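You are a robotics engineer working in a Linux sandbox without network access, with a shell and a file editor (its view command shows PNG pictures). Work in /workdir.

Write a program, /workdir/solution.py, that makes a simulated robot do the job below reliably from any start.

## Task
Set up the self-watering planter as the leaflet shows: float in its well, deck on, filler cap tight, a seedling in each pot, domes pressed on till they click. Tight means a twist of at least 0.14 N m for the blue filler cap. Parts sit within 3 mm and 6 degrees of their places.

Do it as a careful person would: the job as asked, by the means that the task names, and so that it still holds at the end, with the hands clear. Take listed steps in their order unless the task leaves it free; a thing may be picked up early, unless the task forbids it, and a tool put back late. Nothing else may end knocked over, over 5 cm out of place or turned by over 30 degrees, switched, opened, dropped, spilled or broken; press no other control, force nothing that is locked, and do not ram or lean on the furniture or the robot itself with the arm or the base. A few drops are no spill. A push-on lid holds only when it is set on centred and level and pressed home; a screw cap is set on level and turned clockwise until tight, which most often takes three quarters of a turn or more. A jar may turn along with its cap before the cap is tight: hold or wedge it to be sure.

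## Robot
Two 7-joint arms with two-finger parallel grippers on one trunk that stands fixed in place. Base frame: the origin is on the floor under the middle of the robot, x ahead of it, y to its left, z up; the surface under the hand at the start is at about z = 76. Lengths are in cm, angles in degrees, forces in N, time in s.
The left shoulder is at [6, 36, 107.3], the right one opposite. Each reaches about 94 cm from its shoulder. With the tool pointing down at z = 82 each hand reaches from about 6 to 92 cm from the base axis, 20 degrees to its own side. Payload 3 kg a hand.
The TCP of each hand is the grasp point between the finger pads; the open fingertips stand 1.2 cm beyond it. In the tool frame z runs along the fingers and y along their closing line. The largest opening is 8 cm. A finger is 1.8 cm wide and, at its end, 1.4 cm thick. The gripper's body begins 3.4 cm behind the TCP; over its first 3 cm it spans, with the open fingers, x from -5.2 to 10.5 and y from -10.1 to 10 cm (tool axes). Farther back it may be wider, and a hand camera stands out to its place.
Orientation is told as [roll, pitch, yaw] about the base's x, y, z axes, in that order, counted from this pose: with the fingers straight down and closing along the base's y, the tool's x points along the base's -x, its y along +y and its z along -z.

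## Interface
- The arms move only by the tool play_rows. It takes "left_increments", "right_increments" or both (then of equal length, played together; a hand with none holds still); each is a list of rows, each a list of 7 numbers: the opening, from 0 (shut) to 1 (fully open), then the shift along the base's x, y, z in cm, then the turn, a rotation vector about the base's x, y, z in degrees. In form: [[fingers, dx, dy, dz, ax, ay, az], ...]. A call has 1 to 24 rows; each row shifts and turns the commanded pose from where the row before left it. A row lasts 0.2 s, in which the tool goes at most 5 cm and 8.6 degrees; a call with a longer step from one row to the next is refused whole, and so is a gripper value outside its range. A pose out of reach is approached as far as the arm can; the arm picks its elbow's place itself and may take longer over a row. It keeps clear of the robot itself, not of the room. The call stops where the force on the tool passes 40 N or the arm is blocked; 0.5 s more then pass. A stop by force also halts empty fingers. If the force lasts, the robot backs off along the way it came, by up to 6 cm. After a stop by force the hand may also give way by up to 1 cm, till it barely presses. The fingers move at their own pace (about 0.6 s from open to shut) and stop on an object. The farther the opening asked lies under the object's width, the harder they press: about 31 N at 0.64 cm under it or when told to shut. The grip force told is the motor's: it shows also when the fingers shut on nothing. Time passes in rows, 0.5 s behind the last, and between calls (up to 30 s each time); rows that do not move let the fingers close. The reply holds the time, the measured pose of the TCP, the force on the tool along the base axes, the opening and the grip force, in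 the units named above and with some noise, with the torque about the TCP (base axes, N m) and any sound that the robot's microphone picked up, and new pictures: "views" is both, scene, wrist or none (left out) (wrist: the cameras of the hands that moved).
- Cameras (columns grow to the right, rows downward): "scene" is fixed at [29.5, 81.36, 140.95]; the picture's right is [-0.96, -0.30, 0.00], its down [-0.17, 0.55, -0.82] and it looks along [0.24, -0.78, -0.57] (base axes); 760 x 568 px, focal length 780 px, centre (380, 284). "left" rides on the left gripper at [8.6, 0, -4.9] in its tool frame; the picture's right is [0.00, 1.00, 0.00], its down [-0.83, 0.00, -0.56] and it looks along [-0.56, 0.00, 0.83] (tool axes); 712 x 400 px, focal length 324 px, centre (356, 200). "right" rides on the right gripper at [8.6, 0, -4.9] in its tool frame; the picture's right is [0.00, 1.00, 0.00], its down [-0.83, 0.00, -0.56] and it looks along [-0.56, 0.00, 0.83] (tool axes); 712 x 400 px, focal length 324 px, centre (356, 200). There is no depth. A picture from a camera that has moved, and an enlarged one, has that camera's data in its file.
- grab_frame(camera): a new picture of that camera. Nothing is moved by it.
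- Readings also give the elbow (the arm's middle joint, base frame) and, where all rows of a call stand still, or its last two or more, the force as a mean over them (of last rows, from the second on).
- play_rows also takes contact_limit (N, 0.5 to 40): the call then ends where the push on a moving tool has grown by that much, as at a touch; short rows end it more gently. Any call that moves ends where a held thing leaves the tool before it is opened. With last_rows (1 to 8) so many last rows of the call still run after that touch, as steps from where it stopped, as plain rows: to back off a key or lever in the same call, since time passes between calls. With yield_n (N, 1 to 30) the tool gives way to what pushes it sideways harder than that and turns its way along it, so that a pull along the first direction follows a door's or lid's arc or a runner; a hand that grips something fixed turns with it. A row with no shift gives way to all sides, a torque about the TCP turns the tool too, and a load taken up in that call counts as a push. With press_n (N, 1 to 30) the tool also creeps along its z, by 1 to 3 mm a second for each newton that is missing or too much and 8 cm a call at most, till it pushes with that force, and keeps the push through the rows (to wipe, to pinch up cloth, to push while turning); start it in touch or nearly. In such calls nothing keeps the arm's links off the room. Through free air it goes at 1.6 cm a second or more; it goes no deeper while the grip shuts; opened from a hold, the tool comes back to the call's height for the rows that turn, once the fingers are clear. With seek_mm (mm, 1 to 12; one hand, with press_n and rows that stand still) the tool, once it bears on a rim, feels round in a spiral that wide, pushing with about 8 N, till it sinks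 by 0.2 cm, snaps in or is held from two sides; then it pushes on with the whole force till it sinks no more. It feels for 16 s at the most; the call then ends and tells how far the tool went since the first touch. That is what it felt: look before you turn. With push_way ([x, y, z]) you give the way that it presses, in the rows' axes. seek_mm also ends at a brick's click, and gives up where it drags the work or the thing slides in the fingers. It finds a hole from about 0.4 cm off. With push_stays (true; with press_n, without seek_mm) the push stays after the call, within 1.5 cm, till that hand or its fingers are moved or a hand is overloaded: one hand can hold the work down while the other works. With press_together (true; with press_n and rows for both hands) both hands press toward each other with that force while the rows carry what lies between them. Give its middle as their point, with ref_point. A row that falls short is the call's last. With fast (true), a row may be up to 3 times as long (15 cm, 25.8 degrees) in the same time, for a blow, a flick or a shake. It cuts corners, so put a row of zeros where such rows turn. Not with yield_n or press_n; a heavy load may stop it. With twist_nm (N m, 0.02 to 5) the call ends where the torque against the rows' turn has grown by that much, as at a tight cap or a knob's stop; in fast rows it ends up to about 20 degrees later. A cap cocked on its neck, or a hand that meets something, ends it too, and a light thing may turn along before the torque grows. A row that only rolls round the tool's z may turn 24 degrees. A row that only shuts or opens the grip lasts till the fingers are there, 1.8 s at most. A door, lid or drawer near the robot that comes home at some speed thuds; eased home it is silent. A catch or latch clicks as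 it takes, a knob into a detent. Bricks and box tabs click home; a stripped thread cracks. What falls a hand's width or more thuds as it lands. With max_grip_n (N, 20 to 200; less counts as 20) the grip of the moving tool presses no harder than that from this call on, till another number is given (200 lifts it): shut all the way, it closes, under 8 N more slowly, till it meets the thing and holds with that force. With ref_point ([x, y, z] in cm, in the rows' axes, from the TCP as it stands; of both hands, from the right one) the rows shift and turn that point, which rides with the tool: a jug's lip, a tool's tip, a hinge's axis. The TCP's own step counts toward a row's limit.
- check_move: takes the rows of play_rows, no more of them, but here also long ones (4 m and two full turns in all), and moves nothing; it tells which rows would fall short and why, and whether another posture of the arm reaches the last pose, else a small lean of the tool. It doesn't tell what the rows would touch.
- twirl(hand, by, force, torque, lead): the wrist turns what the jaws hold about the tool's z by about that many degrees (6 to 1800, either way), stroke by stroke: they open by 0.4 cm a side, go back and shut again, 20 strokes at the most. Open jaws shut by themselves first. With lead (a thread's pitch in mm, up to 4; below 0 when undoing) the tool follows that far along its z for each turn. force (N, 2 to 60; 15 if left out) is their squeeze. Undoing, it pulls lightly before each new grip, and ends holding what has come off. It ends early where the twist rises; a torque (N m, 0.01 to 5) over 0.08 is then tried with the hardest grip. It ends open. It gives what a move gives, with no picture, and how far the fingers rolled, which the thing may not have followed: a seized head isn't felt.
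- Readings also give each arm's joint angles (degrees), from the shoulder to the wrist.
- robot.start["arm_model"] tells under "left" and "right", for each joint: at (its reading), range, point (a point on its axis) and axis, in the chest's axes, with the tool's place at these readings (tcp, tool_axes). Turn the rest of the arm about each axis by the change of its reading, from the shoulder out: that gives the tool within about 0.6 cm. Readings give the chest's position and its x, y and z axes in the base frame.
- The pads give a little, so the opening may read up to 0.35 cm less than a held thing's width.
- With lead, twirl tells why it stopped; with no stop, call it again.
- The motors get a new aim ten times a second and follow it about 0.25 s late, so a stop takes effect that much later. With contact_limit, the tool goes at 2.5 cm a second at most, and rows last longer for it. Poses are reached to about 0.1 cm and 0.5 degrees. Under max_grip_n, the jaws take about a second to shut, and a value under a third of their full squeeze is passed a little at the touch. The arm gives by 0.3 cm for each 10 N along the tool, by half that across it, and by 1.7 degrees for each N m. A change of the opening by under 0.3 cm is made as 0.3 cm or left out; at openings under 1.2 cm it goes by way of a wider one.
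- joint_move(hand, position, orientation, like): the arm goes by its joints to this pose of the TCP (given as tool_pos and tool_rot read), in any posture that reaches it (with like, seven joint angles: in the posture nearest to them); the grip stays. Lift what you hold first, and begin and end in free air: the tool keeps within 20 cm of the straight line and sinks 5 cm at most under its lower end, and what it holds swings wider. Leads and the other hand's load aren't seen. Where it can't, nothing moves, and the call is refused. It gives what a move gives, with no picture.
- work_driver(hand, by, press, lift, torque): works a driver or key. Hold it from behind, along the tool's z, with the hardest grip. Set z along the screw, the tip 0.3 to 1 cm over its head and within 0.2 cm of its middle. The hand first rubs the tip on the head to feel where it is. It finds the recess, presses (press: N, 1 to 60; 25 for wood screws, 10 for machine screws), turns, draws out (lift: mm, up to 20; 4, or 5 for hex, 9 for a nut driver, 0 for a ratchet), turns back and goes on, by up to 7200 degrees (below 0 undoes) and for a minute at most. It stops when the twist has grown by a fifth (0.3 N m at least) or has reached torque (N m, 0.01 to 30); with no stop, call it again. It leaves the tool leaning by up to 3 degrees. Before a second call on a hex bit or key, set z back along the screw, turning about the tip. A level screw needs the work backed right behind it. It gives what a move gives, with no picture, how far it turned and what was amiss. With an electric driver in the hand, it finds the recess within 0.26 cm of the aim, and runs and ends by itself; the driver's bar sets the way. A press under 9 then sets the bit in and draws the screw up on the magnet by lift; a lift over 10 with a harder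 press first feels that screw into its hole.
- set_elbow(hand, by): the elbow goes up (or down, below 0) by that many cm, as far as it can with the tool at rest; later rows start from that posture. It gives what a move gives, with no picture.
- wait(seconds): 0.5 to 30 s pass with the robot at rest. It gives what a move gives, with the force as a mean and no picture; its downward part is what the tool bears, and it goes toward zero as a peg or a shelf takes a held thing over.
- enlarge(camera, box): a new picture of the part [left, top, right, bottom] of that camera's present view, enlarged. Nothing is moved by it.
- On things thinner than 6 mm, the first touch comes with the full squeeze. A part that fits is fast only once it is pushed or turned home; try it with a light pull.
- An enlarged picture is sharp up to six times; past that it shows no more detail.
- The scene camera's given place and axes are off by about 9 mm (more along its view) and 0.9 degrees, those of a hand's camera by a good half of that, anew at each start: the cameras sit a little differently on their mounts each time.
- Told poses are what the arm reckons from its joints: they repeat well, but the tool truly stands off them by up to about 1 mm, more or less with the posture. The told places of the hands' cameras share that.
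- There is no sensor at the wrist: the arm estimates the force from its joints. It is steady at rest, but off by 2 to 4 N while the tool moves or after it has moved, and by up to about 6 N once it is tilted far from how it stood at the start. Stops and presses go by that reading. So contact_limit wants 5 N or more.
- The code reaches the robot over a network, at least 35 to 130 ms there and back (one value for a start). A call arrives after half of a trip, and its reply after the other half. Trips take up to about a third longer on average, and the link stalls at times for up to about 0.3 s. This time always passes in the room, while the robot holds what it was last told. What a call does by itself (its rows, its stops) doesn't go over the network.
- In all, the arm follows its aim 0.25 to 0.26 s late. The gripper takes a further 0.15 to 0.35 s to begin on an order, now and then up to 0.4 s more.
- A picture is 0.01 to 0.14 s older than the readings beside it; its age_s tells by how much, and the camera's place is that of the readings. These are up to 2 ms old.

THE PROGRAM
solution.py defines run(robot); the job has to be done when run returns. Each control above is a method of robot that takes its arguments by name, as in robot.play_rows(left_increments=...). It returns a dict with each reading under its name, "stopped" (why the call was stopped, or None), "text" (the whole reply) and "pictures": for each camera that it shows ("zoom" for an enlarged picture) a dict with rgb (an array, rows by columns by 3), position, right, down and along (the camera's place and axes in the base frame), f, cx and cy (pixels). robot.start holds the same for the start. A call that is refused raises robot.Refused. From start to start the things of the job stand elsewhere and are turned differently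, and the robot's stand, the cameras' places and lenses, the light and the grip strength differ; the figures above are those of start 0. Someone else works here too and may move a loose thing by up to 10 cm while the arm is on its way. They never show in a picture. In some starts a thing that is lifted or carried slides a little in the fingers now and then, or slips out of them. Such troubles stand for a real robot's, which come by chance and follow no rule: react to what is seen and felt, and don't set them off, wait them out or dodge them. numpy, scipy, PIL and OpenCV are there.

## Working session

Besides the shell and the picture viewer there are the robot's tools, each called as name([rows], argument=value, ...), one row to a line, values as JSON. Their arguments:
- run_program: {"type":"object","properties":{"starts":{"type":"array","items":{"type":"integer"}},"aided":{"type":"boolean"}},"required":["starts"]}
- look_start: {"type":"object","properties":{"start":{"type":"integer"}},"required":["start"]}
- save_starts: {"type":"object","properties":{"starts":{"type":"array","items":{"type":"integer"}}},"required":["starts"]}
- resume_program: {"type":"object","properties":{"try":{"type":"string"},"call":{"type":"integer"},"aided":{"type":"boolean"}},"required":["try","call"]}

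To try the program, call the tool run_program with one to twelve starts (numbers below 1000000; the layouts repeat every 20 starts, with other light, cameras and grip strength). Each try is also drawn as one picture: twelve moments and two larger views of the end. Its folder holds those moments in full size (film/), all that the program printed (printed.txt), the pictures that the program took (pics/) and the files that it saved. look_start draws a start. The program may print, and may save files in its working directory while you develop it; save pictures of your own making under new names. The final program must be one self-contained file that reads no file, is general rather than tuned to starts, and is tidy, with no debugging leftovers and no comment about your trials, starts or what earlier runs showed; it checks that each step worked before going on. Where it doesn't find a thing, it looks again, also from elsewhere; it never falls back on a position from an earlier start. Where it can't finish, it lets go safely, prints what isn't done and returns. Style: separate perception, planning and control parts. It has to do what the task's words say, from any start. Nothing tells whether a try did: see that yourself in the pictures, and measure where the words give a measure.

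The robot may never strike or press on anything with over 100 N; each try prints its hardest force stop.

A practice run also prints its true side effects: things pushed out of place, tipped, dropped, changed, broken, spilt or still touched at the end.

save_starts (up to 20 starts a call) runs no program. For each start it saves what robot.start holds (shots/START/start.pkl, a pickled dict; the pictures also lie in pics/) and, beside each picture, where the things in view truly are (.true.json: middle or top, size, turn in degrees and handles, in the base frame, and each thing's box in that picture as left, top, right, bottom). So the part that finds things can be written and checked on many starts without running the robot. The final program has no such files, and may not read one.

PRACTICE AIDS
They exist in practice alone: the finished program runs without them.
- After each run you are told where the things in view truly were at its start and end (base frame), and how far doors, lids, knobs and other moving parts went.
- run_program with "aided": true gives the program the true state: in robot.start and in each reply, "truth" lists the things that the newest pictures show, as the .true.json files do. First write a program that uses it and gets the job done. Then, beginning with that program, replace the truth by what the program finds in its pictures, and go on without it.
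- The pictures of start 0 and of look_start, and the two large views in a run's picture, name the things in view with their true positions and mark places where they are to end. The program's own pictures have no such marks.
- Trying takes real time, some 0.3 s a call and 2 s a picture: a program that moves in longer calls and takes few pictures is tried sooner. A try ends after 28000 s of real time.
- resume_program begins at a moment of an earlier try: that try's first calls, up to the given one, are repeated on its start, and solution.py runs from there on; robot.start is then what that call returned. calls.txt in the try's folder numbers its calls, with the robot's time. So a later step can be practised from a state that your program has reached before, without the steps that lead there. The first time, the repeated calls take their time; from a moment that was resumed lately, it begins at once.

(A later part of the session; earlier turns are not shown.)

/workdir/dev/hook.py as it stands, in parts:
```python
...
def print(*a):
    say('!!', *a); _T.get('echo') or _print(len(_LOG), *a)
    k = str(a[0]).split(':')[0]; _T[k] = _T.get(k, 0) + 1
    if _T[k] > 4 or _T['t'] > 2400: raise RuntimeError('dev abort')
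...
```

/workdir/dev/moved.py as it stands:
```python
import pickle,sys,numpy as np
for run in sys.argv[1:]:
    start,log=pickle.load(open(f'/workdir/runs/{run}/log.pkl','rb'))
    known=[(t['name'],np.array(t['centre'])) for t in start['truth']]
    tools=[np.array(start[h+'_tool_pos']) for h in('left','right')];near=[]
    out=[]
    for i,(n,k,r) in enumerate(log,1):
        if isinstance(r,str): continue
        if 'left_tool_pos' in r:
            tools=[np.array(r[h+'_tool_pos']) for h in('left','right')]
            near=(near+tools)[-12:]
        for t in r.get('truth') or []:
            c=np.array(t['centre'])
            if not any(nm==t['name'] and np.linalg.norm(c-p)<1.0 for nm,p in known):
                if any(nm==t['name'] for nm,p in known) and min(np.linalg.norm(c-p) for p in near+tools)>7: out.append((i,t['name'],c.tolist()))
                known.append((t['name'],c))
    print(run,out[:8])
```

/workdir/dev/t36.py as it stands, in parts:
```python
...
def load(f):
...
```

```bash
cd /workdir && awk '$2>=325 && $2<=510' runs/026_start41/trace.txt | grep -v "  planter\|  base" | cut -c1-300; echo;  grep -B3 -A4 "does not sit" runs/026_start42/trace.txt | cut -c1-220; echo; grep -B3 -A4 '!! To' runs/026_start44/trace.txt | cut -c1-220;  echo; grep -B3 -A4 '!! To' runs/026_start52/trace.txt | cut -c1-250; python dev/moved.py 026_start{41,42,44,51,52,56,57,58}
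```

```text
  567 326   refit seedling 1 s0.72 m0.74 n2 [54.82  9.32 80.4 ] t0  err[ 0.02  0.02 -0.  ] tilt 0.0/0
  572 329   refit seedling 1 s0.71 m0.73 n1 [54.83  9.32 80.4 ] t0  err[0.03 0.02 0.  ] tilt 0.0/0
  572 329   refit seedling 2 s0.79 m0.81 n1 [54.83  9.32 80.4 ] t0  err[ 0.03  0.02 -0.  ] tilt 0.0/0
  585 338    play_rows {} stopped in row 4 (right hand): the held thing left the tool; the commanded pose is now the measured one [54.88, 9.26, 93.79] [-0.1, -0.5, -0.7]
  587 339 !! To put seedling 2 in: the seedling slipped out of the fingers.
  604 350   seen_in seedling False [(0.14, 0.27, [-0.05, -0.04, -0.0], 0.3), (0.21, 0.43, [-0.48, 0.44, -0.16], 9.7)]
  604 350   seen_in seedling False [(0.1, 0.19, [-0.02, 0.04, 0.01], 0.2), (0.1, 0.18, [-0.25, -0.03, 0.08], 0.9)]
  604 350   parts seedling [([49.3, 9.1, 80.4], 0.8, 0)] doubt 0
  617 359   seen_in seedling False [(0.14, 0.32, [-0.06, -0.05, -0.05], 0.2), (0.16, 0.4, [0.18, 0.2, 0.08], 8.5)]
  617 359   seen_in seedling False [(0.11, 0.23, [0.01, 0.1, 0.06], 0.2), (0.18, 0.42, [-0.27, 0.32, -0.21], 5.8)]
  617 359   parts seedling [([49.3, 9.1, 80.4], 0.8, 0), ([50.7, 6.3, 78.8], 0.57, 83)] doubt 1
  617 359 take right seedling w3.3 cost 2.8 [49.3  9.1 82.2] y-30 l[ 0. -0.] -> [51.2 -8.  80.4] tilt 0>0
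  636 366   refit seedling 1 s0.69 m0.71 n2 [49.34  9.09 80.42] t0  err[ 0.04 -0.01  0.02] tilt 0.0/0
  640 369   refit seedling 1 s0.69 m0.69 n1 [49.32  9.08 80.42] t0  err[ 0.02 -0.02  0.02] tilt 0.0/0
  640 369   refit seedling 2 s0.75 m0.76 n1 [49.33  9.08 80.42] t0  err[ 0.03 -0.02  0.02] tilt 0.0/0
  655 379   held seedling m0.70 slid [-0.01  0.01 -0.02] [ 0.04 -0.02  0.  ]  err[0.03 0.04 0.06] tilt 0.3/0
  666 385   lowered left -0.05 off [-0.    0.03 -0.05] F [-1.9  0.2 -0.8] op 3.19 dq 17
  669 388   seen_in seedling False [(0.44, 0.42, [-0.04, -0.03, -0.02], 0.1), (0.54, 0.58, [0.02, -0.19, 0.31], 4.6)]
  669 388 !! To put seedling 2 in: the seedling does not sit as it should.
  680 397   seen_in seedling True [(0.62, 0.68, [-0.07, -0.1, -0.02], 0.2), (0.58, 0.62, [0.19, -0.26, -0.03], 3.9)]
  680 397 == put seedling 3 in
  680 397 take left seedling w3.0 cost 6.2 [52.3  7.8 79.3] y39 l[-10.   0.] -> [48.  26.  77.3] tilt 83>84
  691 400   unwound right [-15. -39. -15. 152. -10.  66. -23.]
  698 405   refit seedling 1 s0.51 m0.70 n3 [50.65  6.36 78.81] t83  err[-0.05  0.06  0.11] tilt 83.3/84
  702 408   refit seedling 1 s0.67 m0.72 n1 [50.67  6.35 78.78] t83  err[-0.03  0.05  0.08] tilt 83.3/84
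  702 408   refit seedling 2 s0.67 m0.78 n2 [50.66  6.36 78.79] t83  err[-0.04  0.06  0.09] tilt 83.3/84
  716 418   held seedling m0.64 slid [-0.01 -0.   -0.01] [ 0.   -0.02  0.03]  err[-0.    0.03  0.12] tilt 84.1/84
  721 421   lowered left 0.04 off [ 0.03 -0.01  0.04] F [-0.1 -1.   1.7] op 2.85 dq 15
  725 424   refit seedling 1 s0.55 m0.70 n1 [44.72 26.03 77.74] t83  err[-0.08  0.03  0.14] tilt 82.9/84
  725 424 take right seedling w3.3 cost 11.9 [43.9 26.  78.1] y-1 l[ -0. -23.] -> [38.7 10.  76. ] tilt 83>0
  739 431   refit seedling 1 s0.76 m0.77 n2 [44.75 26.02 77.64] t83  err[-0.05  0.02  0.04] tilt 83.5/84
  743 434   refit seedling 1 s0.73 m0.78 n2 [44.77 26.03 77.66] t84  err[-0.03  0.03  0.06] tilt 83.5/84
  743 434   refit seedling 2 s0.82 m0.85 n1 [44.76 26.02 77.65] t83  err[-0.04  0.02  0.05] tilt 83.5/84
  756 443    play_rows {} stopped in row 7 (right hand): the held thing left the tool; the commanded pose is now the measured one [42.51, 21.55, 82.65] [-1.8, -0.6, -2.0]
  758 444 !! To put seedling 3 in: the seedling slipped out of the fingers.
  780 457   seen_in seedling False [(0.0, 0.0, [0.0, 0.0, 0.0], 0.0), (0.0, 0.0, [0.0, 0.0, 0.0], 0.0)]
  780 457   parts seedling [([42.7, 22.8, 77.8], 0.62, 84)] doubt 0
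  780 457 take right seedling w3.3 cost 11.9 [41.9 22.7 78.1] y9 l[  4. -24.] -> [38.7 10.  76. ] tilt 84>0
  797 464   refit seedling 1 s0.74 m0.75 n2 [42.73 22.85 77.67] t83  err[-0.07  0.05  0.07] tilt 83.5/84
  801 467   refit seedling 1 s0.75 m0.78 n1 [42.77 22.84 77.68] t84  err[-0.03  0.04  0.08] tilt 83.6/84
  801 467   refit seedling 2 s0.82 m0.84 n1 [42.75 22.84 77.67] t84  err[-0.05  0.04  0.07] tilt 83.5/84
  817 477   held seedling m0.53 slid [0.01 0.03 0.02] [ 0.   -0.    0.01]  err[-0.07  0.1  -0.03] tilt 0.0/0
  823 481   lowered left 0.03 off [-0.03 -0.04  0.03] F [-0.1  0.7 -1.4] op 3.16 dq 140
  827 483    play_rows {} right hand out of reach, approached as far as the arm can: row 7 (row 7: the arm is stretched; short by 0.6 cm and 0.0 degrees) [38.72, 15.3, 83.04] [-0.1, 0.0, -0.4]
  828 484    play_rows {} right hand out of reach, approached as far as the arm can: row 1 (row 1: the arm is stretched; short by 1.1 cm and 0.0 degrees) [38.71, 15.21, 83.07] [0.2, 0.1, 0.0]
  828 484 !! To put seedling 3 in: the right arm did not get where it should: it fell short.
  828 485    check_move {} right hand would fall short: row 1 (row 1: the arm is stretched; short by 8.9 cm and 0.0 degrees; no clear posture reaches the last pose from here) None None
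  828 485 take right seedling w3.3 cost 2.8 [38.7  9.9 81.1] y0 l[-0.  0.] -> [ 51.3 -14.3  80.3] tilt 0>0
  836 488   unwound right [-15. -40. -15. 153. -10.  66. -22.]
  843 493   refit seedling 1 s0.73 m0.74 n1 [38.72  9.88 79.31] t0  err[ 0.02 -0.02  0.01] tilt 0.4/0
  848 496   refit seedling 1 s0.70 m0.74 n2 [38.73  9.89 79.31] t0  err[ 0.03 -0.01  0.01] tilt 0.4/0
  848 496   refit seedling 2 s0.77 m0.80 n1 [38.72  9.89 79.31] t0  err[ 0.02 -0.01  0.01] tilt 0.4/0
  863 506   held seedling m0.72 slid [-0.01 -0.   -0.01] [-0.   -0.06  0.  ]  err[0.01 0.09 0.03] tilt 0.5/1

  608 362   lowered left -0.08 off [ 0.04  0.05 -0.08] F [ 2.  -0.1  0.8] op 3.18 dq 7
  612 365   planter ['0.68']  err[-0.13 -0.03  0.07] tilt 0.2/0 yaw-0.5
  612 365   seen_in seedling False [(0.41, 0.39, [-0.01, -0.03, -0.04], 0.1), (0.5, 0.51, [0.02, -0.09, 0.29], 5.1)]
  612 365 !! To put seedling 1 in: the seedling does not sit as it should.
  624 374   planter ['0.70']  err[-0.11 -0.07  0.09] tilt 0.3/0 yaw-0.2
  624 374   seen_in seedling True [(0.54, 0.57, [0.0, -0.0, -0.04], 0.0), (0.53, 0.58, [-0.32, 0.05, -0.15], 4.7)]
  624 374 == put seedling 2 in
  624 374 take left seedling w3.3 cost 2.5 [63.3 21.3 82.1] y-15 l[ 0. -0.] -> [66.3  2.3 80.4] tilt 0>0
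--
  696 423   lowered left -0.05 off [-0.05  0.05 -0.05] F [ 0.9 -0.5  0.2] op 3.14 dq 10
  699 426   planter ['0.68']  err[-0.12 -0.    0.07] tilt 0.5/0 yaw-0.3
  699 426   seen_in seedling False [(0.43, 0.4, [-0.04, -0.06, -0.06], 0.1), (0.52, 0.52, [-0.13, -0.36, 0.31], 2.7)]
  699 426 !! To put seedling 3 in: the seedling does not sit as it should.
  717 437   planter ['0.77', '0.77']  err[-0.09 -0.1   0.09] tilt 0.6/0 yaw-0.3
  717 437   seen_in seedling True [(0.59, 0.63, [-0.09, -0.08, -0.04], 0.3), (0.6, 0.65, [0.06, -0.01, -0.1], 3.1)]
  717 437 == press dome 1 on
  717 437 take right dome w4.75 cost 2.1 [ 61.9 -24.3  79.9] y-45 l[-0. -0.] -> [66.3  8.7 84. ] tilt 0>1

  424 242   unwound right [-12. -40. -18. 153. -12.  66. -21.]
  428 246   refit pot 1 s0.80 m0.80 n1 [68.74 26.25 79.21] t0  err[0.04 0.05 0.11] tilt 0.0/0
  433 249   refit pot 1 s0.78 m0.81 n4 [67.5  23.51 79.21] t0  err[-0.    0.01  0.11] tilt 0.0/0
  433 249 !! To put pot 1 in: the pot lies otherwise than planned for.
  433 249 take left pot w4.7 cost 3.5 [67.5 23.5 81.7] y15 l[0. 0.] -> [55.3 -8.  80. ] tilt 0>0
  437 253   refit pot 1 s0.81 m0.82 n1 [67.51 23.51 79.21] t0  err[0.01 0.01 0.11] tilt 0.0/0
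  442 256   refit pot 1 s0.77 m0.79 n1 [67.49 23.5  79.23] t0  err[-0.01  0.    0.13] tilt 0.0/0
  442 256   refit pot 2 s0.83 m0.85 n1 [67.5  23.51 79.22] t0  err[-0.    0.01  0.12] tilt 0.0/0

  262 180 == screw the filler cap tight
  262 180 take right filler cap w3.3 cost 2.8 [ 70.6 -13.4  78.5] y-15 l[-0. -0.] -> [64.7 -5.4 84. ] tilt 0>0
  272 186   refit filler cap 1 s0.78 m0.75 n1 [ 70.58 -13.49  77.94] t0  err[-0.02  0.01  0.14] tilt 0.0/0
  276 189 !! To screw the filler cap tight: the filler cap is no longer as it was seen.
  290 198   planter ['0.80']  err[0.06 0.09 0.04] tilt 0.2/0 yaw0.3
  290 198   seen_in filler cap False [(0.18, 0.24, [0.07, 0.0, -0.09], 0.2), (0.2, 0.28, [0.43, -0.07, -0.79], 16.1)]
  290 198   parts filler cap [([77.2, -11.7, 78.0], 0.85, 4)] doubt 0
  290 198 take right filler cap w3.3 cost 1.3 [ 77.2 -11.7  78.6] y6 l[ 1. -6.] -> [64.8 -5.4 84. ] tilt 4>0
--
  450 260   refit pot 1 s0.78 m0.79 n1 [62.66 32.51 79.14] t0  err[-0.04  0.01  0.04] tilt 0.0/0
  450 260   refit pot 2 s0.82 m0.84 n1 [62.66 32.52 79.13] t0  err[-0.04  0.02  0.03] tilt 0.0/0
  461 267    play_rows {} stopped in row 7 (left hand): the held thing left the tool; the commanded pose is now the measured one [62.68, 32.45, 85.18] [-0.3, -0.4, -3.0]
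  463 268 !! To put pot 1 in: the pot slipped out of the fingers.
  474 277   seen_in pot False [(0.17, 0.24, [0.02, 0.08, 0.03], 0.4), (0.17, 0.23, [0.53, 0.13, 0.01], 4.8)]
  474 277   seen_in pot False [(0.17, 0.22, [0.01, 0.04, 0.04], 0.2), (0.19, 0.27, [0.59, -0.01, 0.11], 4.7)]
  474 277   seen_in pot False [(0.19, 0.27, [0.03, 0.01, 0.06], 0.1), (0.23, 0.33, [0.33, -0.35, 0.01], 3.2)]
  474 277   parts pot [([78.7, 31.2, 79.1], 0.87, 0), ([74.1, 39.0, 78.1], 0.81, 79), ([58.6, 32.4, 78.0], 0.78, 79)] doubt 0
026_start41 [(189, 'blue filler cap', [51.4, -20.7, 84.6])]
026_start42 []
026_start44 []
026_start51 [(408, 'clear dome', [71.8, -21.0, 79.5]), (409, 'clear dome', [78.7, -24.3, 78.3]), (472, 'soda bottle', [91.4, -24.6, 85.7])]
026_start52 [(188, 'blue filler cap', [77.2, -11.8, 77.8])]
026_start56 []
026_start57 []
026_start58 []
```

```bash
cd /workdir && cat dev/tr.py; python - <<'E'
import pickle,numpy as np
s,log=pickle.load(open('/workdir/runs/026_start51/log.pkl','rb'))
last=None
for i,(n,k,r) in enumerate(log,1):
    if isinstance(r,dict):
        for t in r.get('truth') or []:
            if 'bottle' in t['name']: print(i,t['centre'],t['yaw'],end=' | ')
E
echo; awk '$2>=170 && $2<=200 || $2>=395 && $2<=475' runs/026_start51/trace.txt | grep -v "  planter\|  base" | cut -c1-230
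```

```text
import pickle,sys,numpy as np
run,a,b,h=sys.argv[1],int(sys.argv[2]),int(sys.argv[3]),sys.argv[4]
names=sys.argv[5:]
start,log=pickle.load(open(f'/workdir/runs/{run}/log.pkl','rb'))
truth=None
for i,(n,k,r) in enumerate(log,1):
    if isinstance(r,str): continue
    if r.get('truth'): truth=r['truth']
    if a<=i<=b and h+'_tool_pos' in r:
        p=np.array(r[h+'_tool_pos']);s=''
        for nm in names:
            c=[t for t in truth if nm in t['name']]
            if c:
                d=min(c,key=lambda t:np.linalg.norm(np.array(t['centre'])-p)); s+=f" |{nm} {d['centre']} t{d['tilt']}"
        print(i,n[:5],p,r[h+'_tool_rot'],r[h+'_opening'],r[h+'_contact_force'],s)
92 [92.0, -26.0, 85.7] 90.0 | 93 [92.0, -26.0, 85.7] 90.0 | 94 [92.0, -26.0, 85.7] 90.0 | 95 [92.0, -26.0, 85.7] 90.0 | 96 [92.0, -26.0, 85.7] 90.0 | 97 [92.0, -26.0, 85.7] 90.0 | 98 [92.0, -26.0, 85.7] 90.0 | 99 [92.0, -26.0, 85.7] 90.0 | 100 [92.0, -26.0, 85.7] 90.0 | 104 [92.0, -26.0, 85.7] 90.0 | 105 [92.0, -26.0, 85.7] 90.0 | 106 [92.0, -26.0, 85.7] 90.0 | 107 [92.0, -26.0, 85.7] 90.0 | 108 [92.0, -26.0, 85.7] 90.0 | 109 [92.0, -26.0, 85.7] 90.0 | 110 [92.0, -26.0, 85.7] 90.0 | 111 [92.0, -26.0, 85.7] 90.0 | 112 [92.0, -26.0, 85.7] 90.0 | 113 [92.0, -26.0, 85.7] 90.0 | 114 [92.0, -26.0, 85.7] 90.0 | 115 [92.0, -26.0, 85.7] 90.0 | 116 [92.0, -26.0, 85.7] 90.0 | 117 [92.0, -26.0, 85.7] 90.0 | 118 [92.0, -26.0, 85.7] 90.0 | 119 [92.0, -26.0, 85.7] 90.0 | 120 [92.0, -26.0, 85.7] 90.0 | 121 [92.0, -26.0, 85.7] 90.0 | 122 [92.0, -26.0, 85.7] 90.0 | 123 [92.0, -26.0, 85.7] 90.0 | 124 [92.0, -26.0, 85.7] 90.0 | 125 [92.0, -26.0, 85.7] 90.0 | 126 [92.0, -26.0, 85.7] 90.0 | 127 [92.0, -26.0, 85.7] 90.0 | 128 [92.0, -26.0, 85.7] 90.0 | 129 [92.0, -26.0, 85.7] 90.0 | 130 [92.0, -26.0, 85.7] 90.0 |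 131 [92.0, -26.0, 85.7] 90.0 | 132 [92.0, -26.0, 85.7] 90.0 | 133 [92.0, -26.0, 85.7] 90.0 | 134 [92.0, -26.0, 85.7] 90.0 | 135 [92.0, -26.0, 85.7] 90.0 | 136 [92.0, -26.0, 85.7] 90.0 | 137 [92.0, -26.0, 85.7] 90.0 | 138 [92.0, -26.0, 85.7] 90.0 | 139 [92.0, -26.0, 85.7] 90.0 | 140 [92.0, -26.0, 85.7] 90.0 | 141 [92.0, -26.0, 85.7] 90.0 | 142 [92.0, -26.0, 85.7] 90.0 | 143 [92.0, -26.0, 85.7] 90.0 | 144 [92.0, -26.0, 85.7] 90.0 | 145 [92.0, -26.0, 85.7] 90.0 | 146 [92.0, -26.0, 85.7] 90.0 | 147 [92.0, -26.0, 85.7] 90.0 | 148 [92.0, -26.0, 85.7] 90.0 | 149 [92.0, -26.0, 85.7] 90.0 | 150 [92.0, -26.0, 85.7] 90.0 | 151 [92.0, -26.0, 85.7] 90.0 | 152 [92.0, -26.0, 85.7] 90.0 | 153 [92.0, -26.0, 85.7] 90.0 | 154 [92.0, -26.0, 85.7] 90.0 | 155 [92.0, -26.0, 85.7] 90.0 | 156 [92.0, -26.0, 85.7] 90.0 | 157 [92.0, -26.0, 85.7] 90.0 | 158 [92.0, -26.0, 85.7] 90.0 | 159 [92.0, -26.0, 85.7] 90.0 | 160 [92.0, -26.0, 85.7] 90.0 | 161 [92.0, -26.0, 85.7] 90.0 | 162 [92.0, -26.0, 85.7] 90.0 | 163 [92.0, -26.0, 85.7] 90.0 | 164 [92.0, -26.0, 85.7] 90.0 | 165 [92.0, -26.0, 85.7] 90.0 | 166 [92.0, -26.0, 85.7] 90.0 | 167 [92.0, -26.0, 85.7] 90.0 | 168 [92.0, -26.0, 85.7] 90.0 | 169 [92.0, -26.0, 85.7] 90.0 | 170 [92.0, -26.0, 85.7] 90.0 | 171 [92.0, -26.0, 85.7] 90.0 | 172 [92.0, -26.0, 85.7] 90.0 | 173 [92.0, -26.0, 85.7] 90.0 | 174 [92.0, -26.0, 85.7] 90.0 | 175 [92.0, -26.0, 85.7] 90.0 | 176 [92.0, -26.0, 85.7] 90.0 | 177 [92.0, -26.0, 85.7] 90.0 | 178 [92.0, -26.0, 85.7] 90.0 | 179 [92.0, -26.0, 85.7] 90.0 | 180 [92.0, -26.0, 85.7] 90.0 | 181 [92.0, -26.0, 85.7] 90.0 | 191 [92.0, -26.0, 85.7] 90.0 | 192 [92.0, -26.0, 85.7] 90.0 | 193 [92.0, -26.0, 85.7] 90.0 | 194 [92.0, -26.0, 85.7] 90.0 | 195 [92.0, -26.0, 85.7] 90.0 | 196 [92.0, -26.0, 85.7] 90.0 | 197 [92.0, -26.0, 85.7] 90.0 | 198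 [92.0, -26.0, 85.7] 90.0 | 199 [92.0, -26.0, 85.7] 90.0 | 200 [92.0, -26.0, 85.7] 90.0 | 201 [92.0, -26.0, 85.7] 90.0 | 202 [92.0, -26.0, 85.7] 90.0 | 203 [92.0, -26.0, 85.7] 90.0 | 204 [92.0, -26.0, 85.7] 90.0 | 205 [92.0, -26.0, 85.7] 90.0 | 206 [92.0, -26.0, 85.7] 90.0 | 207 [92.0, -26.0, 85.7] 90.0 | 208 [92.0, -26.0, 85.7] 90.0 | 209 [92.0, -26.0, 85.7] 90.0 | 229 [92.0, -26.0, 85.7] 90.0 | 230 [92.0, -26.0, 85.7] 90.0 | 231 [92.0, -26.0, 85.7] 90.0 | 232 [92.0, -26.0, 85.7] 90.0 | 233 [92.0, -26.0, 85.7] 90.0 | 234 [92.0, -26.0, 85.7] 90.0 | 252 [92.0, -26.0, 85.7] 90.0 | 253 [92.0, -26.0, 85.7] 90.0 | 254 [92.0, -26.0, 85.7] 90.0 | 255 [92.0, -26.0, 85.7] 90.0 | 256 [92.0, -26.0, 85.7] 90.0 | 257 [92.0, -26.0, 85.7] 90.0 | 258 [92.0, -26.0, 85.7] 90.0 | 259 [92.0, -26.0, 85.7] 90.0 | 260 [92.0, -26.0, 85.7] 90.0 | 261 [92.0, -26.0, 85.7] 90.0 | 262 [92.0, -26.0, 85.7] 90.0 | 263 [92.0, -26.0, 85.7] 90.0 | 278 [92.0, -26.0, 85.7] 90.0 | 279 [92.0, -26.0, 85.7] 90.0 | 280 [92.0, -26.0, 85.7] 90.0 | 281 [92.0, -26.0, 85.7] 90.0 | 282 [92.0, -26.0, 85.7] 90.0 | 283 [92.0, -26.0, 85.7] 90.0 | 284 [92.0, -26.0, 85.7] 90.0 | 285 [92.0, -26.0, 85.7] 90.0 | 286 [92.0, -26.0, 85.7] 90.0 | 287 [92.0, -26.0, 85.7] 90.0 | 288 [92.0, -26.0, 85.7] 90.0 | 306 [92.0, -26.0, 85.7] 90.0 | 307 [92.0, -26.0, 85.7] 90.0 | 308 [92.0, -26.0, 85.7] 90.0 | 309 [92.0, -26.0, 85.7] 90.0 | 310 [92.0, -26.0, 85.7] 90.0 | 311 [92.0, -26.0, 85.7] 90.0 | 332 [92.0, -26.0, 85.7] 90.0 | 333 [92.0, -26.0, 85.7] 90.0 | 334 [92.0, -26.0, 85.7] 90.0 | 335 [92.0, -26.0, 85.7] 90.0 | 336 [92.0, -26.0, 85.7] 90.0 | 337 [92.0, -26.0, 85.7] 90.0 | 338 [92.0, -26.0, 85.7] 90.0 | 339 [92.0, -26.0, 85.7] 90.0 | 340 [92.0, -26.0, 85.7] 90.0 | 383 [92.0, -26.0, 85.7] 90.0 | 384 [92.0, -26.0, 85.7] 90.0 | 385 [92.0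, -26.0, 85.7] 90.0 | 386 [92.0, -26.0, 85.7] 90.0 | 387 [92.0, -26.0, 85.7] 90.0 | 388 [92.0, -26.0, 85.7] 90.0 | 389 [92.0, -26.0, 85.7] 90.0 | 390 [92.0, -26.0, 85.7] 90.0 | 391 [92.0, -26.0, 85.7] 90.0 | 392 [92.0, -26.0, 85.7] 90.0 | 393 [92.0, -26.0, 85.7] 90.0 | 394 [92.0, -26.0, 85.7] 90.0 | 395 [92.0, -26.0, 85.7] 90.0 | 396 [92.0, -26.0, 85.7] 90.0 | 397 [92.0, -26.0, 85.7] 90.0 | 398 [92.0, -26.0, 85.7] 90.0 | 399 [92.0, -26.0, 85.7] 90.0 | 400 [92.0, -26.0, 85.7] 90.0 | 401 [92.0, -26.0, 85.7] 90.0 | 402 [92.0, -26.0, 85.7] 90.0 | 403 [92.0, -26.0, 85.7] 90.0 | 404 [92.0, -26.0, 85.7] 90.0 | 405 [92.0, -26.0, 85.7] 90.0 | 406 [92.0, -26.0, 85.7] 90.0 | 407 [92.0, -26.0, 85.7] 90.0 | 408 [92.0, -26.0, 85.7] 90.0 | 409 [92.0, -26.0, 85.7] 90.0 | 410 [92.0, -26.0, 85.7] 90.0 | 411 [92.0, -26.0, 85.7] 90.0 | 412 [92.0, -26.0, 85.7] 90.0 | 413 [92.0, -26.0, 85.7] 90.0 | 417 [92.0, -26.0, 85.7] 90.0 | 418 [92.0, -26.0, 85.7] 90.0 | 419 [92.0, -26.0, 85.7] 90.0 | 430 [92.0, -26.0, 85.7] 90.0 | 431 [92.0, -26.0, 85.7] 90.0 | 432 [92.0, -26.0, 85.7] 90.0 | 433 [92.0, -26.0, 85.7] 90.0 | 434 [92.0, -26.0, 85.7] 90.0 | 435 [92.0, -26.0, 85.7] 90.0 | 436 [92.0, -26.0, 85.7] 90.0 | 458 [92.0, -26.0, 85.7] 90.0 | 459 [92.0, -26.0, 85.7] 90.0 | 460 [92.0, -26.0, 85.7] 90.0 | 461 [92.0, -26.0, 85.7] 90.0 | 462 [92.0, -26.0, 85.7] 90.0 | 463 [92.0, -26.0, 85.7] 90.0 | 464 [92.0, -26.0, 85.7] 90.0 | 465 [92.0, -26.0, 85.7] 90.0 | 466 [92.0, -26.0, 85.7] 90.0 | 467 [92.0, -26.0, 85.7] 90.0 | 468 [92.0, -26.0, 85.7] 90.0 | 469 [92.0, -26.0, 85.7] 90.0 | 470 [92.0, -26.0, 85.7] 90.0 | 471 [92.0, -26.0, 85.7] 90.0 | 472 [91.4, -24.6, 85.7] 67.0 | 473 [91.4, -24.6, 85.7] 67.0 | 494 [91.4, -24.6, 85.7] 67.0 | 495 [91.4, -24.6, 85.7] 67.0 | 496 [91.4, -24.6, 85.7] 67.0 | 497 [91.4, -24.6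, 85.7] 67.0 | 498 [91.4, -24.6, 85.7] 67.0 | 499 [91.4, -24.6, 85.7] 67.0 | 500 [91.4, -24.6, 85.7] 67.0 | 501 [91.4, -24.6, 85.7] 67.0 | 502 [91.4, -24.6, 85.7] 67.0 | 503 [91.4, -24.6, 85.7] 67.0 | 504 [91.4, -24.6, 85.7] 67.0 | 505 [91.4, -24.6, 85.7] 67.0 | 506 [91.4, -24.6, 85.7] 67.0 | 507 [91.4, -24.6, 85.7] 67.0 | 508 [91.4, -24.6, 85.7] 67.0 | 509 [91.4, -24.6, 85.7] 67.0 | 510 [91.4, -24.6, 85.7] 67.0 | 511 [91.4, -24.6, 85.7] 67.0 | 512 [91.4, -24.6, 85.7] 67.0 | 513 [91.4, -24.6, 85.7] 67.0 | 514 [91.4, -24.6, 85.7] 67.0 | 515 [91.4, -24.6, 85.7] 67.0 | 516 [91.4, -24.6, 85.7] 67.0 | 517 [91.4, -24.6, 85.7] 67.0 | 518 [91.4, -24.6, 85.7] 67.0 | 519 [91.4, -24.6, 85.7] 67.0 | 520 [91.4, -24.6, 85.7] 67.0 | 521 [91.4, -24.6, 85.7] 67.0 | 522 [91.4, -24.6, 85.7] 67.0 | 523 [91.4, -24.6, 85.7] 67.0 | 524 [91.4, -24.6, 85.7] 67.0 | 525 [91.4, -24.6, 85.7] 67.0 | 526 [91.4, -24.6, 85.7] 67.0 | 527 [91.4, -24.6, 85.7] 67.0 | 528 [91.4, -24.6, 85.7] 67.0 | 529 [91.4, -24.6, 85.7] 67.0 | 533 [91.4, -24.6, 85.7] 67.0 | 534 [91.4, -24.6, 85.7] 67.0 | 535 [91.4, -24.6, 85.7] 67.0 | 536 [91.4, -24.6, 85.7] 67.0 | 537 [91.4, -24.6, 85.7] 67.0 | 538 [91.4, -24.6, 85.7] 67.0 | 539 [91.4, -24.6, 85.7] 67.0 | 540 [91.4, -24.6, 85.7] 67.0 | 541 [91.4, -24.6, 85.7] 67.0 | 542 [91.4, -24.6, 85.7] 67.0 | 543 [91.4, -24.6, 85.7] 67.0 | 544 [91.4, -24.6, 85.7] 67.0 | 545 [91.4, -24.6, 85.7] 67.0 | 546 [91.4, -24.6, 85.7] 67.0 | 547 [91.4, -24.6, 85.7] 67.0 | 548 [91.4, -24.6, 85.7] 67.0 | 549 [91.4, -24.6, 85.7] 67.0 | 550 [91.4, -24.6, 85.7] 67.0 | 551 [91.4, -24.6, 85.7] 67.0 | 552 [91.4, -24.6, 85.7] 67.0 | 553 [91.4, -24.6, 85.7] 67.0 | 
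  251 174    play_rows {'contact_limit': 6.0} stopped in row 10 (right hand): the force on the tool changed by as much as was asked [61.08, -15.45, 86.35] [1.1, 0.4, 0.6]
  259 176    play_rows {'press_n': 8, 'seek_mm': 3, 'push_way': [-0.0007748592924452913, 0.001111623573697137, -0.9999990819426311]} the right tool went since the first touch: [0.03, 0.17, -0.59] / stopped in row 6 (right hand): i
  260 177   lowered left -0.12 off [ 0.07  0.13 -0.12] F [ 1.  -2.2  0. ] op 3.15 dq 2
  264 180   seen_in filler cap True [(0.71, 0.66, [-0.03, -0.01, -0.02], 0.1), (0.71, 0.66, [-0.06, -0.07, 0.02], 2.9)]
  280 188    play_rows {'contact_limit': 6.0} stopped in row 11 (left hand): the force on the tool changed by as much as was asked [61.22, 7.2, 84.15] [-0.2, -1.4, -0.2]
  285 193   refit filler cap 1 s0.77 m0.73 n1 [ 61.27 -15.36  84.69] t0  err[-0.03 -0.06  0.09] tilt 0.1/0
  290 196   refit filler cap 1 s0.73 m0.70 n1 [ 61.25 -15.34  84.7 ] t0  err[-0.05 -0.04  0.1 ] tilt 0.1/0
  290 196   refit filler cap 2 s0.81 m0.78 n1 [ 61.25 -15.35  84.7 ] t0  err[-0.05 -0.05  0.1 ] tilt 0.1/0
  668 396   refit dome 1 s0.82 m0.82 n1 [ 64.93 -25.27  79.4 ] t0  err[-0.07 -0.07 -0.  ] tilt 0.0/0
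  673 399   refit dome 1 s0.75 m0.80 n2 [ 64.94 -25.27  79.4 ] t0  err[-0.06 -0.07  0.  ] tilt 0.0/0
  673 399   refit dome 2 s0.83 m0.84 n1 [ 64.93 -25.27  79.4 ] t0  err[-0.07 -0.07  0.  ] tilt 0.0/0
  686 408    play_rows {} stopped in row 5 (right hand): the held thing left the tool; the commanded pose is now the measured one [64.82, -25.29, 93.43] [1.9, -2.0, -1.1]
  687 409 !! To press dome 1 on: the dome slipped out of the fingers.
  695 415   unwound right [-12. -40. -18. 153. -12.  66. -21.]
  702 421   seen_in dome False [(0.21, 0.4, [-0.02, -0.04, -0.03], 0.4), (0.17, 0.34, [-0.27, 0.04, -0.26], 4.8)]
  702 421   seen_in dome False [(0.19, 0.35, [-0.02, 0.01, -0.05], 0.1), (0.17, 0.32, [-0.2, 0.07, -0.34], 4.6)]
  702 421   seen_in dome False [(0.36, 0.42, [-0.01, -0.08, -0.04], 0.2), (0.41, 0.49, [-0.05, -0.1, -0.22], 3.1)]
  702 421   parts dome [([80.9, -28.6, 78.3], 0.87, 0), ([57.7, -35.7, 79.0], 0.82, 22), ([78.9, -24.4, 78.4], 0.6, 142)] doubt 0
  702 421 take right dome w4.75 cost 2.8 [ 57.6 -35.9  79.3] y-6 l[20. -8.] -> [61.5  3.7 84. ] tilt 22>0
  711 425   refit dome 1 s0.80 m0.79 n1 [ 57.65 -35.73  78.97] t22  err[-0.05 -0.03 -0.03] tilt 21.8/22
  716 428   refit dome 1 s0.80 m0.82 n2 [ 57.64 -35.74  79.  ] t22  err[-0.06 -0.04 -0.  ] tilt 21.7/22
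  716 428   refit dome 2 s0.84 m0.83 n1 [ 57.64 -35.73  78.99] t22  err[-0.06 -0.03 -0.01] tilt 21.7/22
  732 438   held dome m0.75 slid [ 0.01 -0.02  0.02] [-0.03  0.03 -0.  ]  err[ 0.06 -0.05 -0.02] tilt 0.4/0
  742 443   lowered left 0.01 off [ 0.   -0.03  0.01] F [ 1.2 -1.  -0.7] op 4.75 dq 12
  746 446   seen_in dome True [(0.39, 0.7, [0.04, -0.03, -0.03], 0.2), (0.39, 0.7, [0.07, -0.05, -0.04], 0.6)]
  754 452    play_rows {'contact_limit': 6.0} stopped in row 10 (right hand): the force on the tool changed by as much as was asked [61.53, 3.66, 89.94] [1.2, -0.3, 1.5]
  757 454    play_rows {'press_n': 15} heard: snap [61.58, 3.69, 89.8] [-1.8, -1.8, 14.6]
  760 456 == press dome 2 on
  760 456 take right dome w4.75 cost 11.0 [ 80.8 -28.7  78.6] y-105 l[19. -5.] -> [61.5 -2.8 84. ] tilt 0>0
  766 460   refit dome 1 s0.78 m0.77 n2 [ 80.94 -28.7   78.32] t0  err[-0.06 -0.1   0.02] tilt 0.0/0
  771 463   refit dome 1 s0.73 m0.71 n1 [ 80.95 -28.7   78.32] t0  err[-0.05 -0.1   0.02] tilt 0.0/0
  771 463   refit dome 2 s0.80 m0.77 n1 [ 80.95 -28.7   78.33] t0  err[-0.05 -0.1   0.03] tilt 0.0/0
  786 473   held dome m0.79 slid [-0.01 -0.01 -0.02] [0.01 0.   0.  ]  err[ 0.04 -0.07 -0.04] tilt 0.1/0
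```

```bash
cd /workdir && ls && wc -l src/* && ls runs | tail -20 && cat build.sh
```

```text
build.sh
dev
mont.py
par.sh
pics
runs
sheet.py
shots
solution.py
src
start0
summ.py
summ.txt
v
   154 src/00_geometry.py
   328 src/10_parts.py
   220 src/20_views.py
    83 src/22_fit.py
   229 src/24_search.py
    63 src/26_clutter.py
   199 src/30_world.py
    97 src/40_kinematics.py
    74 src/42_hand.py
   280 src/44_planner.py
   136 src/60_arm.py
   149 src/62_mover.py
   157 src/64_handler.py
   175 src/70_job.py
  2344 total
024_start34
024_start35
024_start36
024_start46
025_start0
025_start1
025_start10
025_start11
025_start15
025_start3
025_start5
025_start8
026_start41
026_start42
026_start44
026_start51
026_start52
026_start56
026_start57
026_start58
#!/bin/bash
cd /workdir && cat src/[0-9]*.py "$@" > solution.py
```

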